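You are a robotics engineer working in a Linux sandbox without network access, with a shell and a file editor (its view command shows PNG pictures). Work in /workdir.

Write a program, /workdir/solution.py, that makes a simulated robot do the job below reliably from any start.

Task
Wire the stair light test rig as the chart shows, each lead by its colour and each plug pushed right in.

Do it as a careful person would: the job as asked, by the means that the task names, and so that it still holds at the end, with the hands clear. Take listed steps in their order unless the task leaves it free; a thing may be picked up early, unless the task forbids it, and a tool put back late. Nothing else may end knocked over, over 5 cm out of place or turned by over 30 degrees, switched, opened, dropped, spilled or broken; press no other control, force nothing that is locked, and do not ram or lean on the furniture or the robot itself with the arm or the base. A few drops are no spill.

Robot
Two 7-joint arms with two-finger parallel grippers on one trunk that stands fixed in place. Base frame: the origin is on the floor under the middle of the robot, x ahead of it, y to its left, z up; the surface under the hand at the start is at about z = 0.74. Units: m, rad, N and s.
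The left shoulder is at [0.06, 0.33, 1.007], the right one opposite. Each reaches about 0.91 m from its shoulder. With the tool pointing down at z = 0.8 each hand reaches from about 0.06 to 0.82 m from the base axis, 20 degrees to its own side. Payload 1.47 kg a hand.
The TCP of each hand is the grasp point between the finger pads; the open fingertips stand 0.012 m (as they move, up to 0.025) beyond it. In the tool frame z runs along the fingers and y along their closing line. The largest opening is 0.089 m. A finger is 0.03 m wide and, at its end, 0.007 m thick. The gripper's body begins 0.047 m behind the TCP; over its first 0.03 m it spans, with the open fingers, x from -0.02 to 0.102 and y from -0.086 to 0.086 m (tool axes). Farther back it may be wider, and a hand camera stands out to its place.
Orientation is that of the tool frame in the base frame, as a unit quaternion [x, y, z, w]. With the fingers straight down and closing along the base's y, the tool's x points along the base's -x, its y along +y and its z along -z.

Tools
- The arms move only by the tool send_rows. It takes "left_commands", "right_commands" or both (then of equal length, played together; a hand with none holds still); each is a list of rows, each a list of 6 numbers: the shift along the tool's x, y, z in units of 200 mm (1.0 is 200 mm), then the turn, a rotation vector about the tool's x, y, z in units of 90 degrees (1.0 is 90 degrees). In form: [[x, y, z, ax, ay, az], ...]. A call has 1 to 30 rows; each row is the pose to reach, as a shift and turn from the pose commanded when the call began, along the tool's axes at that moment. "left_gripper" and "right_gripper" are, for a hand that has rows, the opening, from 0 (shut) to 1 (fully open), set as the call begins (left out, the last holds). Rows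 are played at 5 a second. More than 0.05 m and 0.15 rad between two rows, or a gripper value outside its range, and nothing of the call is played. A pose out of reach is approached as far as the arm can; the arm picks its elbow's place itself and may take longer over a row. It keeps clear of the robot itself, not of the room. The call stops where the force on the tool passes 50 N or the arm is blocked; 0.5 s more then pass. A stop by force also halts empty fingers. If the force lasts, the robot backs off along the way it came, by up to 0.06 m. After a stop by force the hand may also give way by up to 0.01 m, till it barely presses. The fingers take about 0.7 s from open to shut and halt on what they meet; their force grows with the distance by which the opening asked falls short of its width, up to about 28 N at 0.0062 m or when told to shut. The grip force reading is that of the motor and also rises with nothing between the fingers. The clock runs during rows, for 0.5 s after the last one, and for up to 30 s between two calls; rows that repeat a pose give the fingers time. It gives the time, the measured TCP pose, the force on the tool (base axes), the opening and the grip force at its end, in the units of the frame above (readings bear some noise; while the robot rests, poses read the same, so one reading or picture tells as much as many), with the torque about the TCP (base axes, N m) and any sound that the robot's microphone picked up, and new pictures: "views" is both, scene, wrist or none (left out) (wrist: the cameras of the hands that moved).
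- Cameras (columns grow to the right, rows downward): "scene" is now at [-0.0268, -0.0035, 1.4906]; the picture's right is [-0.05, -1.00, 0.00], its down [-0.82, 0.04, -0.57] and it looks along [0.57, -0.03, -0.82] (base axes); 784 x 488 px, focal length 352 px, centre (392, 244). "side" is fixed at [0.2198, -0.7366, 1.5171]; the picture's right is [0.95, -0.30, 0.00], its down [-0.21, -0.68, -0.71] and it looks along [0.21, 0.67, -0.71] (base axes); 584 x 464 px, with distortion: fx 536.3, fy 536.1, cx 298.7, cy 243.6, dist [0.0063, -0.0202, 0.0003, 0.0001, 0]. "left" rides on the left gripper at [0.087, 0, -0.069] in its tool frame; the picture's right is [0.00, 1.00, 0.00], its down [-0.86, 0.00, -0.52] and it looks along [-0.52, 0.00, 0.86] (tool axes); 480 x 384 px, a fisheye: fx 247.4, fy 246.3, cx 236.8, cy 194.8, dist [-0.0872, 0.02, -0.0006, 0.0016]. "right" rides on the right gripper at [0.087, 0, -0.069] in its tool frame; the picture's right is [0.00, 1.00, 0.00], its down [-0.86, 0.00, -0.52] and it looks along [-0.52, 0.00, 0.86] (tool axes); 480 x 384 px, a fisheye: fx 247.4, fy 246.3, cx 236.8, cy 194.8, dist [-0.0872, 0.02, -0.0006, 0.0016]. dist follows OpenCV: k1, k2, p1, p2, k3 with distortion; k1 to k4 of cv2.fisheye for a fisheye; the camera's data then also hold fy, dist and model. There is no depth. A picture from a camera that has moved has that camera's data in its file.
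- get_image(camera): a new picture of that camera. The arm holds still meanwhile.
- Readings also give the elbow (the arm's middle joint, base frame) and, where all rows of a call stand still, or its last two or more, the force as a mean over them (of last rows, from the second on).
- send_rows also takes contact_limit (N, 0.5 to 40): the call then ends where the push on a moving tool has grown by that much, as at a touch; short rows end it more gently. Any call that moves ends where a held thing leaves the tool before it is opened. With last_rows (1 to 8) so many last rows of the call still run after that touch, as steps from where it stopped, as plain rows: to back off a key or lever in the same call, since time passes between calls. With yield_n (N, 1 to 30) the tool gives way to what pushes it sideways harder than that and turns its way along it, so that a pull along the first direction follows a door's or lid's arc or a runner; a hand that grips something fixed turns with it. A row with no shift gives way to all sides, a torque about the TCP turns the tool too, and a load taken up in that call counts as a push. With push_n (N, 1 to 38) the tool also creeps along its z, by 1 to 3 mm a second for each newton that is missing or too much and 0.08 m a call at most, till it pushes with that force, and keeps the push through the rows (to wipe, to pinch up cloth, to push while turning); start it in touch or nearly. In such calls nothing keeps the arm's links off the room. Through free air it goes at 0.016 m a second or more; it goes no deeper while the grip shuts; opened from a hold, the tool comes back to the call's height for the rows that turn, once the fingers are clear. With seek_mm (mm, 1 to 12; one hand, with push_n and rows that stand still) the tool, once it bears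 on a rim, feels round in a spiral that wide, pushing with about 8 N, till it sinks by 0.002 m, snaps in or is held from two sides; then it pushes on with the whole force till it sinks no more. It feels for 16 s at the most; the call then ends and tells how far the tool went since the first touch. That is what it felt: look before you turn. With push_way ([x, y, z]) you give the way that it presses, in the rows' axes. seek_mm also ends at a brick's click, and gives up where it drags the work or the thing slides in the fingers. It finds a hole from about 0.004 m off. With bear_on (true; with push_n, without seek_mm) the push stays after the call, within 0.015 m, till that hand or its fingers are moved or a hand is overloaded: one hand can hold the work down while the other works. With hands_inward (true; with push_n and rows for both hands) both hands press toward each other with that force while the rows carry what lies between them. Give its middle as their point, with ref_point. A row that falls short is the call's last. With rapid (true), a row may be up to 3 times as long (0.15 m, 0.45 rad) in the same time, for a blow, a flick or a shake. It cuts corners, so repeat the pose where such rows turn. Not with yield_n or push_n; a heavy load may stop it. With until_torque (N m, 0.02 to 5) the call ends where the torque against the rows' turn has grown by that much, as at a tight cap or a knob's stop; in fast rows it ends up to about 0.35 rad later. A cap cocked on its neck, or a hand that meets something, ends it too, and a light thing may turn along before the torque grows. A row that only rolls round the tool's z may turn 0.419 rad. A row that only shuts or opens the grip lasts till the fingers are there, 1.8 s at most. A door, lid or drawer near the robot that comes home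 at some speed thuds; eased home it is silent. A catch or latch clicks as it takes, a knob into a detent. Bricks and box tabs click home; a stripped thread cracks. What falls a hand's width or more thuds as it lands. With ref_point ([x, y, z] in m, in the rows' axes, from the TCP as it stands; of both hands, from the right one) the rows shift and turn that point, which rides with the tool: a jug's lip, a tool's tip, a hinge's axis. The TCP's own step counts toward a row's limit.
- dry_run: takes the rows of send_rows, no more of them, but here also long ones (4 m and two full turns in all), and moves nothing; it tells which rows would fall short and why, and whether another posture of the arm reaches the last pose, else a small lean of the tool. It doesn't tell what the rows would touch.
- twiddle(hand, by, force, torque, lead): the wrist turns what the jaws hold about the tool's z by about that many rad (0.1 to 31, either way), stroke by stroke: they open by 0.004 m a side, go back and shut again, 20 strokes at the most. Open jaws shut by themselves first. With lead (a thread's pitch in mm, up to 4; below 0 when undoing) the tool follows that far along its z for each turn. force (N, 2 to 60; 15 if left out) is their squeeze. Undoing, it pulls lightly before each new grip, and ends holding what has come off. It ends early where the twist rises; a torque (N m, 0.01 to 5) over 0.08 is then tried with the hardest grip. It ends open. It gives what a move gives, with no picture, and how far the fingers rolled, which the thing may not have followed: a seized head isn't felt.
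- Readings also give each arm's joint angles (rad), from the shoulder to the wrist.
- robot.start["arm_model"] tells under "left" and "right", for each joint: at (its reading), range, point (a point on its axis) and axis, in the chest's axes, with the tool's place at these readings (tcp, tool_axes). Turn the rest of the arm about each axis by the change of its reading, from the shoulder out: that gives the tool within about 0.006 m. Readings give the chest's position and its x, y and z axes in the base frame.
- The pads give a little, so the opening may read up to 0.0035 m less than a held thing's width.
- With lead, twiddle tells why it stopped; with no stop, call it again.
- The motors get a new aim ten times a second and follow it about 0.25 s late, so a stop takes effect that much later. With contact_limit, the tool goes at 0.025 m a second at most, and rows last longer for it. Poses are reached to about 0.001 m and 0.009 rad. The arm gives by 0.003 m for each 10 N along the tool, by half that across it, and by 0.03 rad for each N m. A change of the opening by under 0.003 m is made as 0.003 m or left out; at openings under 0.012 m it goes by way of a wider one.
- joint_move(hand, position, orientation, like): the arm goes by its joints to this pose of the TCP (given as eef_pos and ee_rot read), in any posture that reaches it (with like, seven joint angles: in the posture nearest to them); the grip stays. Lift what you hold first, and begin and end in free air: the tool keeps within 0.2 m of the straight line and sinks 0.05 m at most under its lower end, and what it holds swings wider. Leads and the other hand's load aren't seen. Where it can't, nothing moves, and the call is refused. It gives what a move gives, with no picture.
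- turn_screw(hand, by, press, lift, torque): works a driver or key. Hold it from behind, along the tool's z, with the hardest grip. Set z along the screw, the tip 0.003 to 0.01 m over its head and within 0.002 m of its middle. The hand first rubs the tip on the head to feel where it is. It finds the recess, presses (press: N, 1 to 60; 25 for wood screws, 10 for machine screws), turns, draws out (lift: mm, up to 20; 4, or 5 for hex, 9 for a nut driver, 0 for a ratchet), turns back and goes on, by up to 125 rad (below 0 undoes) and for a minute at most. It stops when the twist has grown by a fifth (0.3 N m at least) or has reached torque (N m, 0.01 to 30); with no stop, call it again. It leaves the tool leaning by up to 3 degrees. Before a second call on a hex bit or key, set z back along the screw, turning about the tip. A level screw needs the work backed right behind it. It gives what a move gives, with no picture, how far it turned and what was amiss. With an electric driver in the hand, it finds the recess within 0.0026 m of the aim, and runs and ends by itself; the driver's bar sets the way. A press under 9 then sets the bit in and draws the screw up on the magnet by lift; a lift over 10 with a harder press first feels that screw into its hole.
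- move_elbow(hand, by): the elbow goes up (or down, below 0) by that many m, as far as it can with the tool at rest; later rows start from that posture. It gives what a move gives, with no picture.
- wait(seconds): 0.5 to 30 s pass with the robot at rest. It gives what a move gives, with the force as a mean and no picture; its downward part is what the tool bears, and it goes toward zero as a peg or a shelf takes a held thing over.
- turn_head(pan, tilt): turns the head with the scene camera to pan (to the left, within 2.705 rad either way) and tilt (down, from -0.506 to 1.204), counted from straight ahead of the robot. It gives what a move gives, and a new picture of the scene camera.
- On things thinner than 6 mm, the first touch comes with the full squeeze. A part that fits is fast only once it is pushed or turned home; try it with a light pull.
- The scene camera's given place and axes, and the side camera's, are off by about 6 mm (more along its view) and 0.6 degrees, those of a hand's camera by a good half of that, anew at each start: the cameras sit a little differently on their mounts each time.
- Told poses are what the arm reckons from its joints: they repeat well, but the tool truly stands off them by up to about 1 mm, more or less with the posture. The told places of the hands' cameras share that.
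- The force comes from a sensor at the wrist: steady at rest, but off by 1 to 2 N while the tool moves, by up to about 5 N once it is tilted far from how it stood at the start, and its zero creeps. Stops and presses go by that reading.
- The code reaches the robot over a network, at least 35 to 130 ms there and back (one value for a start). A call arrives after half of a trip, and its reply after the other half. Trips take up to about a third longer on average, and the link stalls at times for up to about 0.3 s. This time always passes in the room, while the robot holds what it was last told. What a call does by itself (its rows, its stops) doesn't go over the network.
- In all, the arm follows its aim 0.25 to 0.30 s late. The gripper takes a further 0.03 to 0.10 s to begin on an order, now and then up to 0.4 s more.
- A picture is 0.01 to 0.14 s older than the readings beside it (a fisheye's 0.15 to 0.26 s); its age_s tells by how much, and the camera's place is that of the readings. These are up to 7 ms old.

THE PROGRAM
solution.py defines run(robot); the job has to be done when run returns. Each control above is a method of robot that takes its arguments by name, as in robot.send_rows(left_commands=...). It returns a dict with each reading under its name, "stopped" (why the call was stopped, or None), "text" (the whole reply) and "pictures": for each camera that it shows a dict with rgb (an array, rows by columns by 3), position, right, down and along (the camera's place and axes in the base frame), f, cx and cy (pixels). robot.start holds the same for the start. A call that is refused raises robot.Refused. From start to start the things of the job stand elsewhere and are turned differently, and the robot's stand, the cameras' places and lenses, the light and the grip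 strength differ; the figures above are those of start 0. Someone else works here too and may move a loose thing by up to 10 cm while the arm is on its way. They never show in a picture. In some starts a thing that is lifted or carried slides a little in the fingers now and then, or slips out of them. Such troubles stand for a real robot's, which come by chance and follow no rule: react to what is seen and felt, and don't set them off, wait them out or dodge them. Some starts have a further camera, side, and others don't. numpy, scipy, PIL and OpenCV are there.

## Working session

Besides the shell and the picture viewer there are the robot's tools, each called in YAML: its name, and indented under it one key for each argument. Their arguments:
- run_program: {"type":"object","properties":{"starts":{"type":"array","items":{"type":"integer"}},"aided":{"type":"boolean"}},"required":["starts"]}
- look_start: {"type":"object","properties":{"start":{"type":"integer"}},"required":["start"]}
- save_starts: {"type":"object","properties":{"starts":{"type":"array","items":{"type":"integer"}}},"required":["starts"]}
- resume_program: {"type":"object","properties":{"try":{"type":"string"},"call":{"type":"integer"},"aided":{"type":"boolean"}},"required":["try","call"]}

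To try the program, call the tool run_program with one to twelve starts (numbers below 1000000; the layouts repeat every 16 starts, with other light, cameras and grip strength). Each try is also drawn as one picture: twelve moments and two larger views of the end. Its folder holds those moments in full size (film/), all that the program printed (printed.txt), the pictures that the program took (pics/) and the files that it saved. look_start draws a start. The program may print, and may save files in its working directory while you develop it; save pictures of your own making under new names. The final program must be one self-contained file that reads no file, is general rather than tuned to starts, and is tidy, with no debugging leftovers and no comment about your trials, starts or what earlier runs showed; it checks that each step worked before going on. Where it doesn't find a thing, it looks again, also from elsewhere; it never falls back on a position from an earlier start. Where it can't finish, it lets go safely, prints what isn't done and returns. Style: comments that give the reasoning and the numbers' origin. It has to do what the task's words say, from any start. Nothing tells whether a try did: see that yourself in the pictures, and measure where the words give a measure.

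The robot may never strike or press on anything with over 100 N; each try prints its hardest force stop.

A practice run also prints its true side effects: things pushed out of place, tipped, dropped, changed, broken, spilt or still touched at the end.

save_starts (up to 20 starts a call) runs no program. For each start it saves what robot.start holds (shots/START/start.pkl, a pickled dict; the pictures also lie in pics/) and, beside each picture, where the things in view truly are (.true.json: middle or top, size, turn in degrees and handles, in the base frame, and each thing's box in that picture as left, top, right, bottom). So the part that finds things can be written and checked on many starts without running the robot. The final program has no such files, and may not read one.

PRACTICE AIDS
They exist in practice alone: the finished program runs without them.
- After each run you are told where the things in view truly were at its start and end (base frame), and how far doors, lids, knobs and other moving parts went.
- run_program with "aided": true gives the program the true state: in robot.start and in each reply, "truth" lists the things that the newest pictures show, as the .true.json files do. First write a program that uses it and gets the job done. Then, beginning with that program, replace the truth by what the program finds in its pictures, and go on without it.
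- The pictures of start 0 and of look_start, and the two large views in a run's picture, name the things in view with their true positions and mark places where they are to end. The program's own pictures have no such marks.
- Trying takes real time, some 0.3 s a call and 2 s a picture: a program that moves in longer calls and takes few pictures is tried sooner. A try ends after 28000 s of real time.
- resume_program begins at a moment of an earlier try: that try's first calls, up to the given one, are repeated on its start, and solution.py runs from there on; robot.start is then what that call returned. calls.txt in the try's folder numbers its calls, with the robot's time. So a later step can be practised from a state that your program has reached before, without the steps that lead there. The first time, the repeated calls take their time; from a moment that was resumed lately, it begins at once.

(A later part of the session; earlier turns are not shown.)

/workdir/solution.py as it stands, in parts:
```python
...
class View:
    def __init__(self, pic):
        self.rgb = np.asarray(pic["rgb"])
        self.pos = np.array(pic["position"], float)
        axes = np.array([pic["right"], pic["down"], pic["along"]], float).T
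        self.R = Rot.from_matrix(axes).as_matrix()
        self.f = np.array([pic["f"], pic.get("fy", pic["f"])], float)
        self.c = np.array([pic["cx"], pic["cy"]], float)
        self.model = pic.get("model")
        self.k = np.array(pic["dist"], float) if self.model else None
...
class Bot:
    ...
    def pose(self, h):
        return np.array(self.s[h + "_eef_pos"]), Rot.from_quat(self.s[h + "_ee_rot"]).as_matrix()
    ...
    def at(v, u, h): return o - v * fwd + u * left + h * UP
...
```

View /workdir/v/a.png

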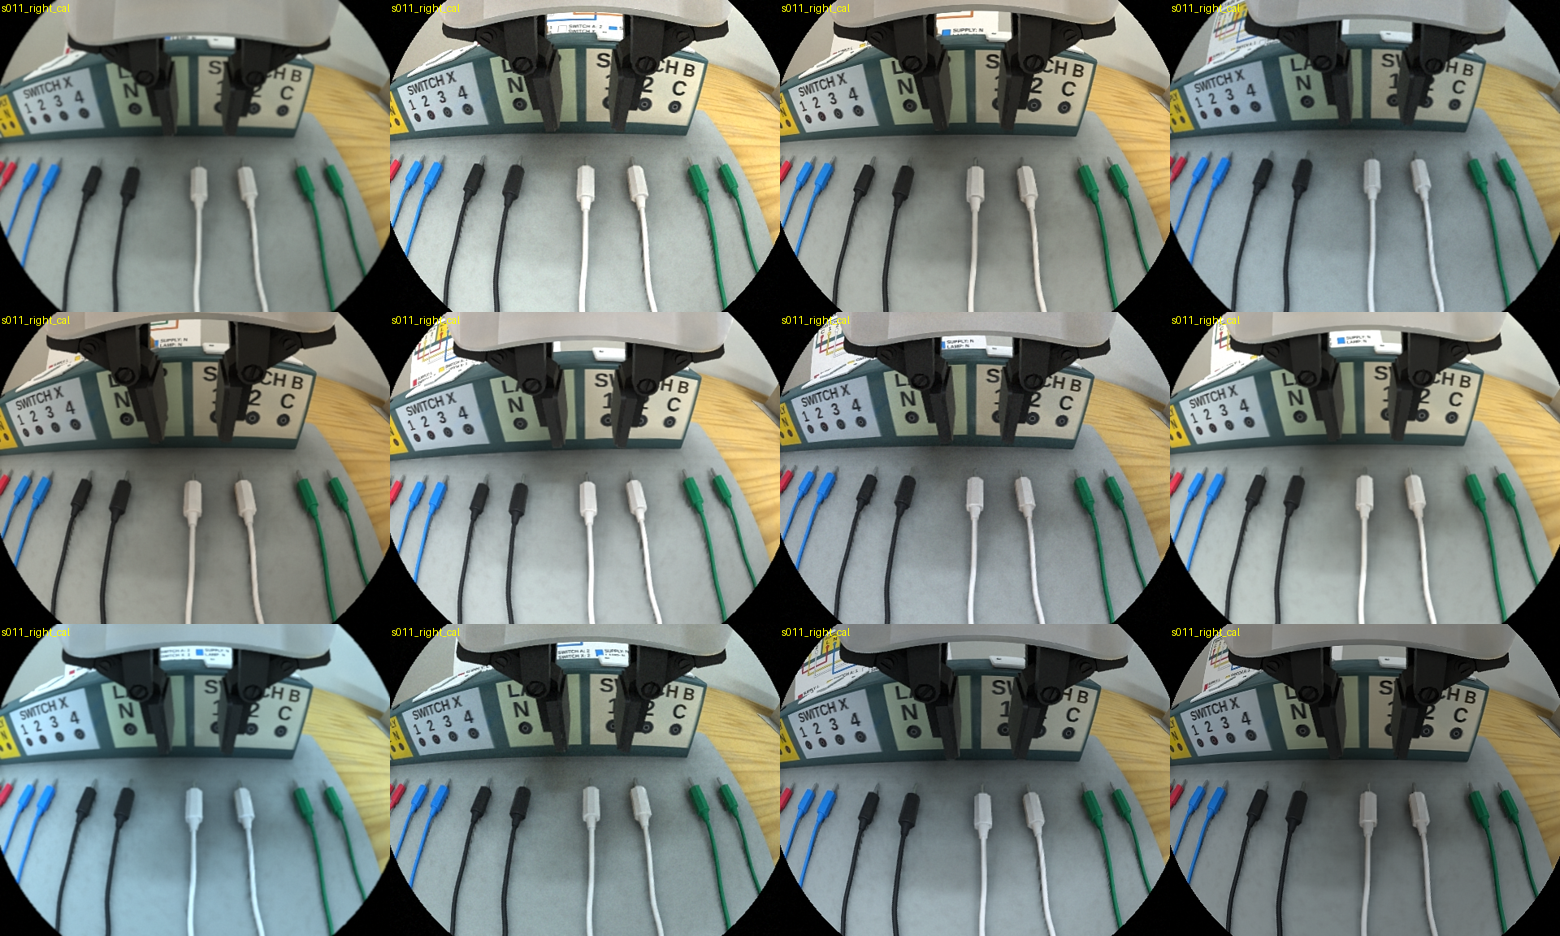

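```bash
mkdir -p /workdir/src && cd /workdir/src && cat > 10_head.py <<'E'
"""Wire the stair light test rig as its chart shows.

The head camera finds the rig. Each hand camera is then calibrated on the rig's
sockets, and one of them reads the chart. The plugs are taken from the mat one
by one, pushed home in their sockets and at the end all looked over again.

Unless noted otherwise, places are in metres in the rig's frame: the origin is
on the mat under the middle of the rig's face, x goes into the face, y to the
left and z up.
"""
import itertools
from dataclasses import dataclass

import cv2
import numpy as np
from scipy.optimize import least_squares, linear_sum_assignment
from scipy.spatial.transform import Rotation

AHEAD, LEFT, UP = np.eye(3)

# The rig's face, measured in calibrated hand-camera pictures: 14 sockets from
# left to right, 36 mm apart within a panel.
SOCKET_Y = np.array([290, 254, 218, 160, 124, 54, 18,
                     -18, -54, -124, -160, -218, -254, -290]) / 1000
SOCKET_Z = 0.042
SOCKET_RADIUS = 0.008
SOCKETS = np.outer(SOCKET_Y, LEFT) + SOCKET_Z * UP
RIG_HALF_WIDTH, RIG_HEIGHT = 0.318, 0.104
RIG_RGB = (65, 95, 100)
# First socket, last socket and colour of each panel; the second is SUPPLY.
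PANELS = ((0, 2, (215, 205, 180)), (3, 4, (215, 180, 40)), (5, 8, (175, 190, 205)),
          (9, 10, (190, 210, 175)), (11, 13, (215, 205, 180)))
PANEL_MARGIN, PANEL_BOTTOM, PANEL_TOP = 0.025, 0.016, 0.100
SUPPLY_MIDDLE = np.array([0.0, 0.142, 0.055])
# The bench is given as about 0.74 m high and the mat lies on it. This only
# starts the search: the calibration measures the height.
MAT_HEIGHT_GUESS = 0.748

# A plug along its axis, from the middle of its body: pin, body, cone, cable.
PIN_TIP, BODY_HALF, CONE_END = 0.032, 0.016, -0.026
BODY_RADIUS, CABLE_RADIUS = 0.007, 0.002
CABLE_LENGTH = 0.36

# What the colours' names mean, as shares of white.
COLOURS = {"red": (0.85, 0.22, 0.30), "orange": (0.92, 0.48, 0.18),
           "yellow": (0.90, 0.78, 0.22), "green": (0.15, 0.55, 0.35),
           "blue": (0.17, 0.50, 0.88), "white": (0.92, 0.92, 0.92),
           "black": (0.18, 0.18, 0.18)}


class Trouble(Exception):
    """A step did not work; the message says what was seen."""


E
cat > 20_geometry.py <<'E'
# ---------------------------------------------------------------- geometry

def unit(v):
    return v / np.linalg.norm(v, axis=-1, keepdims=True)


def turn(axis, angle):
    """Rotation matrices about a base axis ('x', 'y' or 'z'), one per angle."""
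    return Rotation.from_rotvec(np.multiply.outer(angle, np.eye(3)["xyz".index(axis)])).as_matrix()


def wrap(angle):
    return (angle + np.pi) % (2 * np.pi) - np.pi


def ramp(value, zero, one):
    """0 at `zero`, 1 at `one`, level beyond them."""
    return np.clip((value - zero) / (one - zero), 0, 1)


@dataclass
class Pose:
    """A frame: its origin and its axes (as columns)."""
    at: np.ndarray
    axes: np.ndarray

    def __matmul__(self, other):
        return Pose(self.outward(other.at), self.axes @ other.axes)

    def inverse(self):
        return Pose(-self.at @ self.axes, self.axes.T)

    def outward(self, points):
        return points @ self.axes.T + self.at

    def inward(self, points):
        return (points - self.at) @ self.axes

    def moved(self, shift):
        return Pose(self.at + shift, self.axes)

    def numbers(self):
        return np.r_[self.at, Rotation.from_matrix(self.axes).as_rotvec()]

    @staticmethod
    def of(numbers):
        """From a shift and a rotation vector."""
        return Pose(np.array(numbers[:3], float), Rotation.from_rotvec(numbers[3:]).as_matrix())


def sample(image, pixels):
    """Interpolated values of an image at an array of (column, row); 0 outside."""
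    flat = np.asarray(pixels, np.float32).reshape(-1, 2)
    # cv2.remap wants a two-dimensional map with sides under 32768.
    padded = np.pad(flat, ((0, -len(flat) % 256), (0, 0))).reshape(-1, 256, 2)
    values = cv2.remap(image, padded, None, cv2.INTER_LINEAR)
    values = values.reshape((-1,) + image.shape[2:])[:len(flat)]
    return values.reshape(np.shape(pixels)[:-1] + image.shape[2:])


class View:
    """A picture, its lens and its camera's pose (as told, in the base frame, unless given)."""

    def __init__(self, picture, pose=None):
        self.picture = picture
        self.rgb = np.asarray(picture["rgb"], np.float32)
        axes = np.array([picture["right"], picture["down"], picture["along"]]).T
        self.told = Pose(np.array(picture["position"]), Rotation.from_matrix(axes).as_matrix())
        self.pose = pose or self.told
        self.focal = np.array([picture["f"], picture.get("fy", picture["f"])])
        self.centre = np.array([picture["cx"], picture["cy"]])
        # The lens as a table: angle off the axis against radius in the picture.
        self.angles = np.linspace(0, 1.5, 600)
        if picture.get("model") == "fisheye":
            self.radii = self.angles * np.polyval([*picture["dist"][::-1], 1], self.angles ** 2)
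        else:
            self.radii = np.tan(self.angles)

    def project(self, points):
        q = self.pose.inward(points)
        off = np.hypot(q[..., 0], q[..., 1]) + 1e-12
        radius = np.interp(np.arctan2(off, q[..., 2]), self.angles, self.radii)
        return q[..., :2] * (radius / off)[..., None] * self.focal + self.centre

    def rays(self, pixels):
        xy = (pixels - self.centre) / self.focal
        radius = np.linalg.norm(xy, axis=-1, keepdims=True) + 1e-12
        angle = np.interp(radius, self.radii, self.angles)
        return np.concatenate([xy * np.sin(angle) / radius, np.cos(angle)], -1) @ self.pose.axes.T

    def at_height(self, pixels, z):
        rays = self.rays(pixels)
        return self.pose.at + rays * (z - self.pose.at[2]) / rays[..., 2:]

    def colours(self, points):
        return sample(self.rgb, self.project(points))


def climb(score, start, spread, rounds=12, crowd=120):
    """Maximise score(rows of numbers) by the cross-entropy method; gives numbers and score."""
    dice = np.random.default_rng(0)
    best = np.array(start, float)
    mean, cov = np.zeros(len(best)), np.eye(len(best))
    for _ in range(rounds):
        steps = dice.multivariate_normal(mean, cov, crowd)
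        steps[0] = (best - start) / spread
        scores = score(start + steps * spread)
        elite = steps[np.argsort(-scores)[:crowd // 6]]
        best = start + elite[0] * spread
        # Spread about the old mean, so that the search keeps its pace along a slope.
        cov = 0.25 * cov + 0.75 * (elite - mean).T @ (elite - mean) / len(elite)
        mean = elite.mean(0)
    return best, scores.max()


def likeness(seen, model):
    """Correlation of each row of colours with the model's, whatever the light's cast."""
    seen = seen / (seen.mean(-2, keepdims=True) + 1e-6) - 1
    model = model / model.mean(0) - 1
    return (seen * model).sum((-1, -2)) / np.sqrt((seen ** 2).sum((-1, -2)) * (model ** 2).sum() + 1e-9)


E
cat > 30_rig.py <<'E'
# ------------------------------------------------------- the rig and the chart

def face_model(margin=0.0):
    """Points on the rig's face and their colours; white paper as far as `margin` round it."""
    y, z = (g.ravel() for g in np.meshgrid(
        np.arange(0.002 - RIG_HALF_WIDTH - margin, RIG_HALF_WIDTH + margin - 0.004, 0.006),
        np.arange(0.003 - margin, RIG_HEIGHT + margin - 0.005, 0.008)))
    # Scattered within their cells, so that a match varies smoothly with the pose.
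    jitter = np.random.default_rng(0).uniform(-0.5, 0.5, (2, len(y)))
    y, z = y + 0.006 * jitter[0], z + 0.008 * jitter[1]
    rgb = np.full((len(y), 3), 220.0)
    rgb[(abs(y) < RIG_HALF_WIDTH + 0.001) & (z > -0.001) & (z < RIG_HEIGHT)] = RIG_RGB
    for first, last, colour in PANELS:
        panel = ((y < SOCKET_Y[first] + PANEL_MARGIN) & (y > SOCKET_Y[last] - PANEL_MARGIN)
                 & (z > PANEL_BOTTOM) & (z < PANEL_TOP))
        rgb[panel] = colour
        rgb[panel & (z > 0.078)] *= 0.75  # the title's letters cover about a quarter
    points = np.outer(y, LEFT) + np.outer(z, UP)
    return points, rgb


def yellow_patches(view):
    """Middles and areas (pixels) of patches that may be the yellow SUPPLY panel."""
    smooth = cv2.GaussianBlur(view.rgb, (0, 0), 1.0)
    hue, saturation, _ = cv2.split(cv2.cvtColor(smooth / 255, cv2.COLOR_RGB2HSV))
    mask = ((hue > 42) & (hue < 80) & (saturation > 0.55)).astype(np.uint8)
    mask = cv2.morphologyEx(mask, cv2.MORPH_OPEN, np.ones((5, 5), np.uint8))
    _, _, stats, middles = cv2.connectedComponentsWithStats(mask)
    return [(middle, area) for (_, _, w, h, area), middle in zip(stats[1:], middles[1:])
            if 80 < area < 6000 and area > 0.45 * w * h and 0.3 < w / h < 3.5]


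def find_rig(view):
    """The rig's frame in the base frame, to about a centimetre, or None."""
    points, model = face_model()
    model[np.linalg.norm(points[:, None] - SOCKETS, axis=2).min(1) < SOCKET_RADIUS] = 60

    def score(rows):  # x and y of the SUPPLY panel, yaw
        middles = np.c_[rows[:, :2], np.full(len(rows), height)]
        spread = (points - SUPPLY_MIDDLE) @ turn("z", rows[:, 2]).transpose(0, 2, 1)
        return likeness(view.colours(middles[:, None] + spread), model)

    height = MAT_HEIGHT_GUESS + SUPPLY_MIDDLE[2]
    fits = []
    for middle, _ in yellow_patches(view):
        rows = np.array([[*view.at_height(middle, height)[:2], yaw]
                         for yaw in np.arange(-0.8, 0.8, 0.02)])
        fits.append(climb(score, rows[score(rows).argmax()], np.array([0.01, 0.008, 0.03]), 8, 48))
    (x, y, yaw), match = max(fits, key=lambda fit: fit[1], default=((0, 0, 0), 0))
    note("find_rig", [round(float(f[1]), 2) for f in fits])  #DEV
    if match < 0.6:  # the face in plain view gives 0.8 or more, other things under 0.5
        return None
    return Pose(np.array([x, y, height]) - turn("z", yaw) @ SUPPLY_MIDDLE, turn("z", yaw))


def read_chart(view):
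    """The colour that the chart gives each socket, or None if it can't be read.

    The chart is a scale drawing of the rig's face, with a coloured line down from
    each socket. A smaller drawing nearer by looks the same as one of full size
    farther off, so the face's model is fitted at full size.
    """
    points, model = face_model(margin=0.014)
    off_lines = (abs(points[:, 1:2] - SOCKET_Y).min(1) > 0.008) | (points[:, 2] > 0.078)
    points, model = points[off_lines], model[off_lines]

    def place(rows, on_face):  # pixel of the SUPPLY panel, log distance, yaw, lean, roll
        middles = view.pose.at + view.rays(rows[:, :2]) * np.exp(rows[:, 2:3])
        axes = turn("z", rows[:, 3]) @ turn("y", rows[:, 4]) @ turn("x", rows[:, 5])
        return middles[:, None] + (on_face - SUPPLY_MIDDLE) @ axes.transpose(0, 2, 1)

    def score(rows):
        return likeness(view.colours(place(rows, points)), model)

    fits = []
    for middle, area in yellow_patches(view):
        distance = view.focal[0] * 0.085 / np.sqrt(area)  # the panel is 85 mm square
        rows = np.array([[*middle, np.log(distance) + far, yaw, 0.5, 0]
                         for far in np.arange(-0.25, 0.2, 0.025) for yaw in np.arange(-0.6, 0.6, 0.05)])
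        spread = np.array([1.5, 1.5, 0.02, 0.05, 0.12, 0.015])
        fits.append(climb(score, rows[score(rows).argmax()], spread, 16, 96))
    best, match = max(fits, key=lambda fit: fit[1], default=(None, 0))
    note("chart", [round(float(f[1]), 2) for f in fits], best)  #DEV
    if match < 0.75:  # a true fit gives over 0.85
        return None

    def colours_at(y, heights):
        spots = np.array([[0, side, z] for side in y for z in heights])
        return view.colours(place(best[None], spots)).reshape(len(y), len(heights), 3).mean(1)

    # The dot on the socket is the line's widest part; bare paper lies beside each line.
    paper = np.median(colours_at(SOCKET_Y - 0.018, (-0.008, -0.014)), 0)
    inks = colours_at(SOCKET_Y, SOCKET_Z + np.array([0.001, -0.001, -0.003])) / paper
    # Every lead has two ends, so every colour is dealt out twice.
    names = 2 * list(COLOURS)
    misfit = np.linalg.norm(inks[:, None] - np.array([COLOURS[name] for name in names]), axis=2)
    sockets, dealt = linear_sum_assignment(misfit)
    note("inks", misfit[sockets, dealt].round(2), (misfit[sockets, dealt] - misfit.min(1)).max())  #DEV
    if (misfit[sockets, dealt] - misfit.min(1)).max() > 0.1 or misfit[sockets, dealt].max() > 0.45:
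        return None
    return [names[i] for i in dealt]


def spot_sockets(view, slack):
    """Pixels of the empty sockets that lie within `slack` of where the view expects them."""
    step = 0.0005
    reach = int((SOCKET_RADIUS + 0.005 + slack) / step)
    offsets = np.arange(-reach, reach + 1) * step
    patch = offsets[None, :, None] * LEFT + offsets[:, None, None] * UP
    own = offsets[abs(offsets) < SOCKET_RADIUS + 0.005]
    disc = ramp(np.hypot(*np.meshgrid(own, own)), SOCKET_RADIUS - 0.001, SOCKET_RADIUS + 0.001)
    found = {}
    for index, socket in enumerate(SOCKETS):
        sight = socket - view.pose.at
        if np.linalg.norm(sight) > 0.42 or unit(sight)[0] < 0.5:
            continue  # too small or too aslant to measure
        brightness = view.colours(socket + patch)[..., :2].mean(2)
        match = cv2.matchTemplate(brightness, disc.astype(np.float32), cv2.TM_CCOEFF_NORMED)
        _, peak, _, (col, row) = cv2.minMaxLoc(match)
        # A finger, cable or plug across the disc brings the match well below 0.92.
        if peak < 0.92 or not (0 < col < len(match) - 1 and 0 < row < len(match) - 1):
            continue
        middle = (len(match) - 1) / 2
        y = col - middle + vertex(*match[row, col - 1:col + 2])
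        z = row - middle + vertex(*match[row - 1:row + 2, col])
        found[index] = view.project(socket + step * (y * LEFT + z * UP))
    return found


def vertex(before, peak, after):
    """Offset of the top of the parabola through three neighbouring values."""
    return 0.5 * (before - after) / min(before - 2 * peak + after, -1e-9)


def calibrate(sightings, rig):
    """Fit the rig's frame and the camera's offset on its mount to (view, sockets) pairs.

    Gives both and the median error in pixels. The offset is held near zero by its
    stated scatter, about 3.5 mm and 0.006 rad.
    """
    def unpack(x):
        return rig @ Pose.of([*x[:3], 0, 0, x[3]]), Pose.of(x[4:])

    def errors(x):
        frame, mount = unpack(x)
        misses = []
        for view, found in sightings:
            view.pose = frame.inverse() @ view.told @ mount
            misses += [view.project(SOCKETS[i]) - pixel for i, pixel in found.items()]
        return np.r_[np.ravel(misses) / 0.3, x[4:7] / 0.0035, x[7:] / 0.006, x[:4] / 0.05]

    fit = least_squares(errors, np.zeros(10), x_scale=1e-3, loss="soft_l1", f_scale=2)
    return *unpack(fit.x), 0.3 * np.median(abs(fit.fun[:-10]))


E
cat > ../dev/build.py <<'E'
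import glob,sys
def source(dev=True, extra=''):
    out=[]
    for f in sorted(glob.glob('/workdir/src/[0-9]*.py')):
        for l in open(f):
            if l.rstrip().endswith('#DEV') and not dev: continue
            out.append(l)
    return ''.join(out)+extra
if __name__=='__main__':
    dev=sys.argv[1]!='final'
    extra=''.join(open('/workdir/dev/'+f).read() for f in sys.argv[1:]) if dev else ''
    open('/workdir/solution.py','w').write(source(dev,extra))
E
cat > ../dev/lib.py <<'E'
import build, pickle, glob, time, json, sys
from PIL import Image
VERB=[True]
def note(*a):
    if VERB[0]: print('  #',*a)
def keep(*a,**k): pass
open('/tmp/all.py','w').write(build.source())
exec(compile(build.source(),'/tmp/all.py','exec'))
np.set_printoptions(precision=4,suppress=True,linewidth=200)
def load(pat): return pickle.load(open(sorted(glob.glob('/workdir/runs/'+pat))[0],'rb'))
def true_rig(start):
    T=json.load(open(f'/workdir/shots/{start%16}/pics/000_scene.true.json'))['things']
    P={c:np.mean([t["centre"] for t in T if t["name"]==c+" plug"],0) for c in ("yellow","green","blue")}
    l=unit(P["yellow"]-P["green"]); f=np.cross(l,UP)
    o=(P["yellow"]+P["green"]+P["blue"])/3+0.071*f; o[2]=0.748
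    return Pose(o,np.array([f,l,UP]).T)
E
cd ../dev; cat > t1.py <<'E'
from lib import *
cal={}
for st in (1,2,3,4,5,6,7,8,11,12,13,15):
    T=true_rig(st); t=time.time()
    rig=find_rig(View(load(f'004_start{st}/s001*')))
    print(st,'coarse',((T.inverse()@rig).numbers()*1000).round(1),round(time.time()-t,2))
    for h in ('left','right'):
        t=time.time()
        views=[View(pickle.load(open(f,'rb'))) for f in sorted(glob.glob(f'../runs/004_start{st}/s*{h}_cal.pkl'))]
        fr,mount=rig,Pose.of(np.zeros(6))
        for slack in (0.016,0.004):
            S=[]
            for v in views:
                v.pose=fr.inverse()@v.told@mount; S.append((v,spot_sockets(v,slack)))
            fr,mount,e=calibrate(S,rig)
        cal[st,h]=(fr.numbers(),mount.numbers())
        print('   ',h,[len(s[1]) for s in S],((T.inverse()@fr).numbers()*1000).round(1)[[0,1,2,5]],(mount.numbers()*1000).round(1),round(e,2),round(time.time()-t,2))
    p=load(f'004_start{st}/s014*'); v=View(p); v.pose=fr.inverse()@v.told@mount; t=time.time()
    c=read_chart(v); print('   ',c and ''.join(x[:3] for x in c),round(time.time()-t,2))
pickle.dump(cal,open('cal004.pkl','wb'))
E
python3 t1.py
```

```text
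  # find_rig [0.46, 0.8]
1 coarse [-0.4 -6.4  0.   0.   0.  -3.6] 0.15
    left [9, 5, 7, 8, 6] [ 1.  -0.7  1.1  4.2] [-2.5  2.5  0.3  3.   5.3  1.6] 0.16 0.2
    right [8, 5, 7, 9, 6] [ 1.  -1.2 -0.2 -0.2] [ 0.9  3.  -3.6 -3.1  5.3  1.4] 0.11 0.18
  # chart [0.74] [265.7788 174.8325  -0.4251  -0.2522   0.4557  -0.0121]
    None 0.3
  # find_rig [0.33, 0.86]
2 coarse [13.4 -1.4  0.   0.   0.  -6.2] 0.12
    left [9, 6, 7, 10, 6] [-0.1 -0.9 -0.8  1.6] [ 2.9 -3.1 -0.4  1.   2.4 -2.9] 0.19 0.2
    right [7, 6, 7, 6, 5] [-0.4 -0.1  0.9  1.6] [-0.9  1.1  6.6 -0.2  3.5 -5.1] 0.08 0.17
  # chart [0.7] [206.9904 172.0224  -0.4965  -0.0611   0.4459   0.0115]
    None 0.26
  # find_rig [0.52, 0.85]
3 coarse [-6.4  5.4  0.   0.   0.   7.5] 0.12
    left [8, 6, 7, 8, 6] [-0.4 -0.9 -0.9 -2.6] [0.6 1.7 3.5 1.6 7.6 2.2] 0.11 0.19
    right [9, 6, 7, 8, 6] [-1.5 -0.3 -0.4 -4. ] [ -2.   -2.1   5.8 -10.9   7.5  -1.8] 0.23 0.18
  # chart [0.68] [275.6636 165.9629  -0.5213  -0.0868   0.4714   0.007 ]
    None 0.26
  # find_rig [0.51, 0.86]
4 coarse [-1.7 -0.1  0.   0.   0.  -3.1] 0.13
    left [9, 6, 7, 9, 6] [ 2.  -0.5 -0.1  7. ] [-1.7 -2.6  4.5  4.9  0.3 -8.2] 0.24 0.19
    right [9, 5, 7, 9, 6] [ 0.7  0.5  1.4 -1.7] [ 8.1 -2.  -3.5  0.1 -8.1  1.4] 0.1 0.18
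  # chart [0.72] [320.1954 172.083   -0.4456  -0.1141   0.4591  -0.0033]
    None 0.27
  # find_rig [0.43, 0.81]
5 coarse [ 1.5  1.5  0.   0.   0.  -0.7] 0.13
    left [9, 5, 7, 9, 6] [ 1.   0.6 -0.7  2.8] [-0.5 -3.4 -1.5 -6.7 -0.  -2.1] 0.07 0.18
    right [9, 6, 7, 9, 5] [-0.1  0.1 -0.5 -4.7] [-1.9  0.9  8.7 -6.  -1.6  2.9] 0.12 0.18
  # chart [0.72] [296.9252 170.251   -0.4385  -0.0302   0.4429  -0.015 ]
    None 0.3
  # find_rig [0.32, 0.82]
6 coarse [16.2 -0.8  0.   0.   0.   6.7] 0.12
    left [9, 5, 7, 8, 6] [4.5 4.1 1.2 7.4] [-4.5  8.   0.4  4.3 11.9 -1.1] 0.27 0.18
    right [8, 5, 7, 7, 6] [ 0.4  0.3 -1.5  1.2] [ 1.3  4.   0.1  0.4  2.3 -4.9] 0.13 0.17
  # chart [0.72] [344.1322 162.0285  -0.4676   0.1317   0.4591  -0.0167]
    None 0.32
  # find_rig [0.35, 0.86]
7 coarse [ -2.8  -5.2   0.    0.    0.  -11.7] 0.13
    left [8, 6, 7, 10, 6] [ -1.2   0.    1.  -11.3] [ 4.   1.7 -3.9  4.1 -8.9  0.6] 0.12 0.17
    right [9, 6, 7, 9, 6] [ 1.5  0.6  1.9 -9.3] [ 2.5  0.6 -1.6 -8.2 -8.1 -5. ] 0.17 0.17
  # chart [0.68] [304.2426 153.9835  -0.5913   0.259    0.4991   0.0094]
    None 0.27
  # find_rig [0.39, 0.81]
8 coarse [  8.2 -11.6   0.    0.    0.   14.6] 0.12
    left [8, 6, 7, 8, 6] [ 1.4  0.8 -0.3  5.7] [-3.3  3.6  5.  -6.   8.9 -9.3] 0.11 0.19
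    right [3, 2, 3, 3, 1] [-1.3  0.8 -0.1  5.2] [-1.1 -1.1  2.2 -0.6  4.  -1.9] 0.07 0.18
  # chart [0.71] [288.1883 166.3111  -0.5621   0.3434   0.4622   0.0174]
    None 0.29
  # find_rig [0.28, 0.82]
11 coarse [ 7.3 11.3  0.   0.   0.  -0.5] 0.12
    left [8, 5, 7, 10, 6] [ 0.7 -0.3 -0.7  1.5] [-0.9 -0.1 -3.1 -1.2  4.6  3.2] 0.16 0.18
    right [9, 5, 7, 8, 6] [-2.2  1.8 -0.6  4.9] [-1.2 -1.2 -0.4 -3.6  3.6 -9.9] 0.21 0.2
  # chart [0.18, 0.76] [255.2457 195.9586  -0.4779   0.2242   0.4367   0.0172]
  # inks [0.34 0.21 0.1  0.1  0.14 0.23 0.12 0.21 0.28 0.19 0.22 0.26 0.33 0.34] 0.08124705201699783
    redyelwhiredbluyelwhigreorablublagreorabla 0.52
  # find_rig [0.29, 0.78]
12 coarse [ 3.3  6.9  0.   0.   0.  -3.5] 0.12
    left [5, 5, 7, 4, 3] [-0.4 -0.7  0.1 -4.3] [ 3.9  2.6  2.1 -1.5  1.2  0.2] 0.06 0.17
    right [9, 5, 7, 9, 6] [ 2.  -0.3 -0.5 -6.1] [ 5.  -1.5  2.2  0.4 -0.2  5.4] 0.14 0.19
  # chart [0.71] [230.4708 162.4621  -0.6114   0.2944   0.4907   0.0234]
    None 0.27
  # find_rig [0.26, 0.79]
13 coarse [ 4.  8.  0.  0.  0. -6.] 0.12
    left [8, 6, 7, 10, 6] [ 0.8 -0.7 -0.2  1.9] [ 0.5  0.9 -3.2 -1.8  4.2 -6.6] 0.09 0.18
    right [8, 5, 7, 8, 6] [-0.8 -0.3 -1.1  3.4] [5.2 3.9 7.1 2.3 3.9 0. ] 0.15 0.22
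  # chart [0.72] [353.6426 184.2474  -0.4607   0.2934   0.428    0.0005]
    None 0.3
  # find_rig [0.53, 0.83]
15 coarse [10.9  5.5  0.   0.   0.  14. ] 0.13
    left [8, 6, 7, 10, 6] [ 0.5 -0.6  0.6  0.8] [-0.3  0.8 -5.6 -2.6  4.2  0.6] 0.12 0.19
    right [8, 6, 7, 8, 6] [ 0.7 -0.5  0.1 -1.3] [ 1.1  2.7  4.5 -2.8  4.2 -8.5] 0.08 0.19
  # chart [0.7] [330.6905 169.7658  -0.4468  -0.0934   0.4769  -0.0024]
    None 0.28
```

```bash
cd /workdir/dev; python3 - <<'E'
s=open('../src/30_rig.py').read()
s=s.replace('''        brightness = view.colours(socket + patch)[..., :2].mean(2)
''','''        # The opening wipes out the thin bright ring of metal in the dark disc.
        brightness = cv2.morphologyEx(view.colours(socket + patch)[..., :2].mean(2), cv2.MORPH_OPEN,
                                      cv2.getStructuringElement(cv2.MORPH_ELLIPSE, (7, 7)))
''')
open('../src/30_rig.py','w').write(s)
E
cat > t2.py <<'E'
from lib import *
cal=pickle.load(open('cal004.pkl','rb'))
for st,h in ((6,'left'),(4,'left'),(3,'right'),(11,'right'),(8,'right')):
    fr,mount=[Pose.of(x) for x in cal[st,h]]
    print(st,h)
    for f in sorted(glob.glob(f'../runs/004_start{st}/s*{h}_[ch][ao]*.pkl')):
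        d=pickle.load(open(f,'rb'));v=View(d); v.pose=fr.inverse()@v.told@mount
        S=spot_sockets(v,0.004)
        tool=Pose(np.array(d['state'][h+'_eef_pos']),Rotation.from_quat(d['state'][h+'_ee_rot']).as_matrix())
        r=np.array([v.project(SOCKETS[i])-p for i,p in S.items()])
        print('  ',len(S),r.mean(0).round(2),r.std(0).round(2),d['age_s'],((tool.inverse()@v.told).numbers()*1000).round(1))
ims=[]
for st in (5,6,1):
    im=load(f'004_start{st}/s014*')['rgb'][::-1,::-1]
    ims.append(cv2.resize((255*(im[40:165,70:430]/255)**0.6).astype(np.uint8),None,fx=4,fy=4,interpolation=cv2.INTER_CUBIC))
Image.fromarray(np.vstack(ims[:2])).save('../v/a.png')
E
python3 t2.py
```

```text
6 left
   9 [ 0.35 -0.07] [0.34 0.15] 0.17 [  86.6    0.4  -69.3 -424.8 -423.1 1528.3]
   5 [-0.61  0.5 ] [0.43 0.08] 0.182 [  86.9    0.5  -68.9 -423.8 -425.7 1527. ]
   7 [-0.32  0.36] [0.1  0.15] 0.17 [  86.8    0.2  -69.2 -424.4 -423.7 1527.7]
   8 [-0.03 -0.16] [0.18 0.06] 0.158 [  86.7    0.2  -69.1 -426.2 -422.7 1526.4]
   6 [ 0.57 -0.59] [0.56 0.36] 0.157 [  86.4    0.9  -68.9 -424.7 -424.9 1527.4]
   10 [ 1.34 -0.88] [0.61 0.34] 0.162 [  86.7    0.4  -69.2 -424.2 -423.9 1527.1]
4 left
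   9 [0.35 0.31] [0.07 0.07] 0.172 [  86.9    0.2  -69.2 -424.2 -425.5 1527.3]
   6 [-0.38 -0.33] [0.15 0.12] 0.164 [  86.7    0.4  -69.  -423.8 -426.  1526.7]
   7 [-0.1  -0.04] [0.22 0.06] 0.181 [  87.     0.1  -69.2 -425.1 -424.5 1529. ]
   9 [-0.13 -0.17] [0.3  0.22] 0.154 [  86.8    0.3  -69.2 -423.9 -425.1 1527.3]
   6 [0.07 0.19] [0.24 0.04] 0.159 [  86.7    0.   -69.4 -423.1 -424.7 1527.7]
   10 [0.32 1.02] [0.25 0.14] 0.173 [  86.7    0.4  -69.  -423.4 -425.  1527.9]
3 right
   9 [0.61 0.1 ] [0.27 0.19] 0.187 [  87.1   -0.4  -69.7 -424.6 -424.6 1528.5]
   6 [-0.5  -0.05] [0.07 0.06] 0.168 [  86.5    0.2  -69.7 -426.2 -425.4 1524.4]
   7 [-0.44 -0.18] [0.11 0.22] 0.188 [  87.1   -0.7  -69.4 -425.3 -426.  1526.1]
   8 [-0.03  0.14] [0.39 0.13] 0.175 [  86.8   -0.5  -69.6 -426.3 -425.1 1527.1]
   6 [ 0.19 -0.04] [0.19 0.08] 0.175 [  86.8   -0.3  -69.5 -426.4 -425.9 1528.4]
   9 [ 0.29 -0.29] [0.39 0.09] 0.195 [  86.8   -0.7  -69.7 -426.3 -425.8 1528.5]
11 right
   9 [0.7  0.04] [0.19 0.04] 0.22 [  87.1   -0.6  -69.8 -426.6 -425.4 1529.4]
   5 [-0.47  0.02] [0.08 0.18] 0.23 [  87.    -0.3  -69.6 -426.4 -423.9 1531.3]
   7 [-0.48  0.14] [0.12 0.15] 0.216 [  86.9   -0.8  -69.5 -423.  -425.5 1530. ]
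   8 [-0.01 -0.04] [0.34 0.14] 0.232 [  86.6   -1.1  -69.9 -424.  -425.3 1528.6]
   6 [ 0.04 -0.17] [0.26 0.1 ] 0.224 [  86.9   -0.5  -69.9 -425.3 -425.6 1528.6]
   10 [-1.07 -0.18] [0.19 0.11] 0.237 [  86.9   -0.4  -70.  -425.1 -425.8 1528.8]
8 right
   9 [ 0.29 -0.07] [0.17 0.11] 0.208 [  87.    -0.5  -69.4 -426.4 -426.  1528.5]
   6 [0.34 0.06] [0.38 0.06] 0.19 [  86.9   -0.4  -69.4 -426.6 -426.5 1530.8]
   7 [ 0.1  -0.07] [0.12 0.05] 0.205 [  87.1   -0.5  -69.8 -424.2 -424.4 1528.9]
   8 [ 0.5  -0.14] [0.37 0.17] 0.189 [  86.7   -0.7  -69.8 -425.1 -426.5 1529.8]
   6 [ 0.49 -0.33] [0.28 0.05] 0.183 [  86.9   -0.3  -69.3 -426.5 -426.5 1530.2]
   10 [ 0.42 -0.38] [0.2  0.08] 0.208 [  87.1   -1.1  -70.  -426.  -425.1 1529.1]
```

View /workdir/v/a.png

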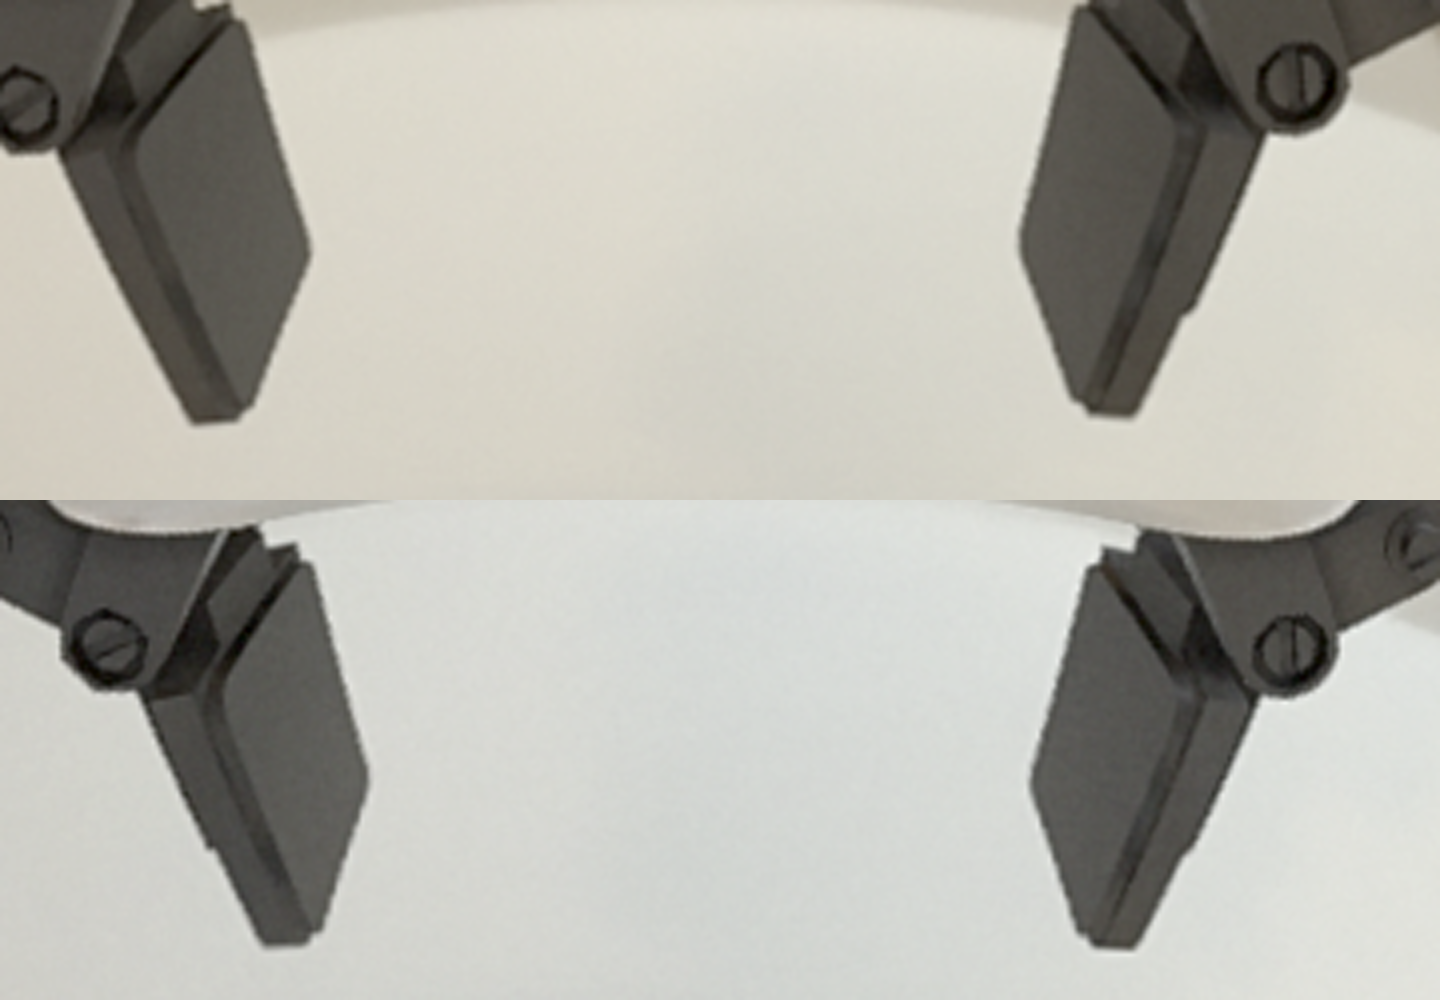

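```bash
cd /workdir/dev; cat > t3.py <<'E'
from lib import *
cal=pickle.load(open('cal004.pkl','rb'))
STS=(1,2,3,4,5,6,7,8,11,12,13,15)
def edges(g):
    xo,yo,zt,yi,zp,xf=g
    E=[((xo,yo,-0.012),(xo,yo,0.010),(0,1,0)),((xo,yi+0.003,zt),(xo,yo-0.001,zt),(0,0,1)),((-0.011,yi,zp),(0.011,yi,zp),(0,0,1)),((xf,yi,-0.016),(xf,yi,0.008),(0,-1,0))]
    E[0]=((xo,yo,0.003),(xo,yo,0.0105),(0,1,0))
    P=[];T=[];N=[]
    for s in (1,-1):
        m=np.array([1,s,1])
        for a,b,n in E:
            for p in np.linspace(a,b,6): P.append(p*m);T.append(unit(np.subtract(b,a))*m);N.append(n*m)
    return np.array(P),np.array(T),np.array(N)
def normals(v,g):
    P,T,N=edges(g); p=v.project(P); t=unit(v.project(P+1e-4*T)-p); n=t[:,::-1]*[1,-1]
    return p,n*np.sign(((v.project(P+1e-4*N)-p)*n).sum(1))[:,None]
g0=np.array([0.015,0.0515,0.012,0.0445,0.0115,-0.0145])
D=[];noms=[]
for st in STS:
  for h in ('left','right'):
    ds=[pickle.load(open(f,'rb')) for f in sorted(glob.glob(f'../runs/004_start{st}/s*{h}_*.pkl'))]
    for d in ds: noms.append((Pose(np.array(d['state'][h+'_eef_pos']),Rotation.from_quat(d['state'][h+'_ee_rot']).as_matrix()).inverse()@View(d).told).numbers())
NOM=Pose.of(np.mean(noms,0)); print(NOM,np.std(noms,0))
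for st in STS:
  for h in ('left','right'):
    ds=[pickle.load(open(f,'rb')) for f in sorted(glob.glob(f'../runs/004_start{st}/s*{h}_*.pkl'))]
    op=[d for d in ds if d['state'][h+'_width']>0.088]
    im=np.max([cv2.GaussianBlur(d['rgb'].mean(2).astype(np.float32),(0,0),0.6) for d in op],0)
    v=View(op[0]); v.pose=NOM; P=edges(g0)[0]; _,n=normals(v,g0)
    x=np.zeros(3)
    for blur,sp in ((4,0.005),(1,0.001)):
        b=np.log(cv2.GaussianBlur(im,(0,0),blur)+10)
        def sc(rows):
            p=v.project(P-rows[:,None]); return (sample(b,p+blur*n)-sample(b,p-blur*n)).mean(1)
        x,s=climb(sc,x,np.full(3,sp),10,300)
    v.pose=NOM.moved(x); p,n=normals(v,g0)
    ts=np.arange(-4,4.1,0.25); prof=sample(im,p[:,None]+n[:,None]*ts[:,None]); gr=np.maximum(np.diff(prof,axis=1),0)**2
    off=(gr*(ts[1:]-.125)).sum(1)/gr.sum(1)
    fr,mount=[Pose.of(a) for a in cal[st,h]]
    S=[]
    for d in ds[:6]:
        w=View(d); w.pose=fr.inverse()@w.told@mount; S.append((w,spot_sockets(w,0.004)))
    D.append((st,h,v,p+n*off[:,None],n,x,S))
    print(st,h,(x*1000).round(1),round(s,2),'bundle',(NOM.axes@mount.at*1000).round(1),off.reshape(8,6).mean(1).round(1))
pickle.dump([(st,h,q,n) for st,h,v,q,n,x,S in D],open('fing.pkl','wb'))
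def f(z):
    g=g0+z[:6]; r=[z[:6]/[.001,.001,.0003,.0001,.001,.001]]
    for i,(st,h,v,q,n,x,S) in enumerate(D):
        m=z[6+6*i:12+6*i]; v.pose=NOM@Pose.of(m)
        r+= [((v.project(edges(g)[0])-q)*n).sum(1)/0.4,(m-cal[st,h][1])/[.0015,.0015,.0015,.004,.004,.004]]
    return np.concatenate(r)
s=least_squares(f,np.zeros(6+6*len(D)),x_scale=1e-3,loss='soft_l1')
print((g0+s.x[:6])*1000, np.std(s.fun[6:].reshape(len(D),-1)[:,:48])*.4)
d=np.array([s.x[6+6*i:12+6*i]-cal[st,h][1] for i,(st,h,*_) in enumerate(D)])*1000
print(d.mean(0),d.std(0))
E
python3 t3.py
```

```text
Pose(at=array([ 0.0869, -0.0002, -0.0694]), axes=array([[-0.0001, -0.856 , -0.5169],
       [ 1.    ,  0.0001, -0.0003],
       [ 0.0003, -0.5169,  0.856 ]])) [0.0002 0.0005 0.0003 0.0013 0.0014 0.0014]
1 left [-1.6 -1.   2.8] 0.67 bundle [-2.3 -2.5 -1. ] [ 0.8  0.8  1.2  0.   0.6 -0.1  0.8  0.3]
1 right [-0.3  1.7 -3.5] 0.61 bundle [-0.7  0.9 -4.6] [ 0.3  0.9  1.3 -0.2  0.2  0.7  1.2  0.1]
2 left [2.3 4.  2.2] 0.65 bundle [2.9 2.9 1.2] [ 0.9  0.1  0.7  0.1  0.6  0.8  1.1 -0.1]
2 right [-5.  -0.9  6.9] 0.72 bundle [-4.3 -0.9  5.1] [ 0.6 -0.3  0.8  0.4  0.5  0.5  1.1  0.1]
3 left [-3.6  1.4  4. ] 0.61 bundle [-3.3  0.6  2.1] [ 0.7  0.6  1.2 -0.1  0.5  0.1  0.7  0.1]
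3 right [-3.9 -1.4  6.6] 0.76 bundle [-1.2 -2.   6.1] [0.9 0.1 1.  0.4 0.8 0.5 1.  0.1]
4 left [0.7 0.4 7.1] 0.67 bundle [-0.1 -1.7  5.2] [ 0.7 -0.2  0.7  0.5  0.8  1.2  1.1 -0.3]
4 right [4.4 5.6 1.2] 0.69 bundle [ 3.5  8.1 -2. ] [0.5 0.4 0.7 0.1 0.6 0.6 1.1 0. ]
5 left [ 2.5 -1.1  0.9] 0.61 bundle [ 3.7 -0.5  0.5] [ 0.7  0.6  1.  -0.   0.3  0.5  0.9 -0.1]
5 right [-5.7 -3.5  8.7] 0.72 bundle [-5.2 -1.9  7. ] [0.8 0.6 1.2 0.  0.7 0.  0.8 0.2]
6 left [-2.  -4.   0.5] 0.61 bundle [-7.  -4.5 -3.7] [ 0.7  0.9  1.5 -0.   0.2  0.4  0.8  0.2]
6 right [-2.3  1.4 -0. ] 0.72 bundle [-3.5  1.3 -2. ] [0.6 0.2 1.2 0.2 0.3 0.6 1.2 0.2]
7 left [ 1.2  2.5 -1. ] 0.57 bundle [ 0.5  4.  -4.2] [ 0.5 -0.4  0.4  0.2  0.5  1.3  1.2 -0.4]
7 right [ 0.1 -0.1  0.7] 0.72 bundle [ 0.3  2.5 -1.7] [ 0.4 -0.1  1.   0.6  0.9  1.   1.  -0.1]
8 left [-6.4 -1.2  4. ] 0.63 bundle [-5.7 -3.3  2.4] [ 0.8 -0.1  0.8  0.3  0.6  1.   1.2 -0. ]
8 right [-0.4 -0.6  3.5] 0.7 bundle [-0.2 -1.1  2.4] [0.6 0.4 1.  0.3 0.6 0.5 1.1 0.2]
11 left [ 1.6 -0.3 -1.9] 0.68 bundle [ 1.7 -0.9 -2.6] [ 0.9  0.9  1.3  0.1  0.6 -0.2  0.6  0.3]
11 right [ 0.2 -0.5  1.6] 0.62 bundle [ 1.3 -1.2  0.3] [ 0.4 -0.5  0.5  0.1  0.4  1.3  1.2 -0.4]
12 left [-3.5  4.2  2.1] 0.71 bundle [-3.4  3.9  0.4] [0.8 0.4 1.  0.2 0.6 0.3 0.8 0.2]
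12 right [0.4 3.4 3.1] 0.74 bundle [0.2 5.  2.6] [0.5 0.7 1.2 0.2 0.4 0.  0.8 0.3]
13 left [ 0.8  1.8 -2. ] 0.69 bundle [ 0.9  0.5 -3.2] [ 0.7 -0.3  0.7  0.3  0.6  0.6  0.9 -0. ]
13 right [-6.7  5.   5.6] 0.72 bundle [-7.   5.2  4.1] [0.7 0.6 1.3 0.3 0.8 0.1 1.  0.5]
15 left [ 1.9  1.6 -2.6] 0.72 bundle [ 2.2 -0.3 -5.2] [0.9 0.4 1.1 0.3 0.4 0.3 1.  0.6]
15 right [-4.6  1.2  3.4] 0.72 bundle [-4.6  1.1  2.4] [ 0.7 -0.5  0.6  0.5  0.7  0.9  1.3  0. ]
[ 15.2351  51.7625  10.8072  44.5552  11.3396 -14.6897] 0.15379169869566522
[-0.2971 -0.4025  0.3297  0.9091  0.7879  0.1371] [0.8155 1.2694 0.6976 1.5232 0.9107 1.976 ]
```

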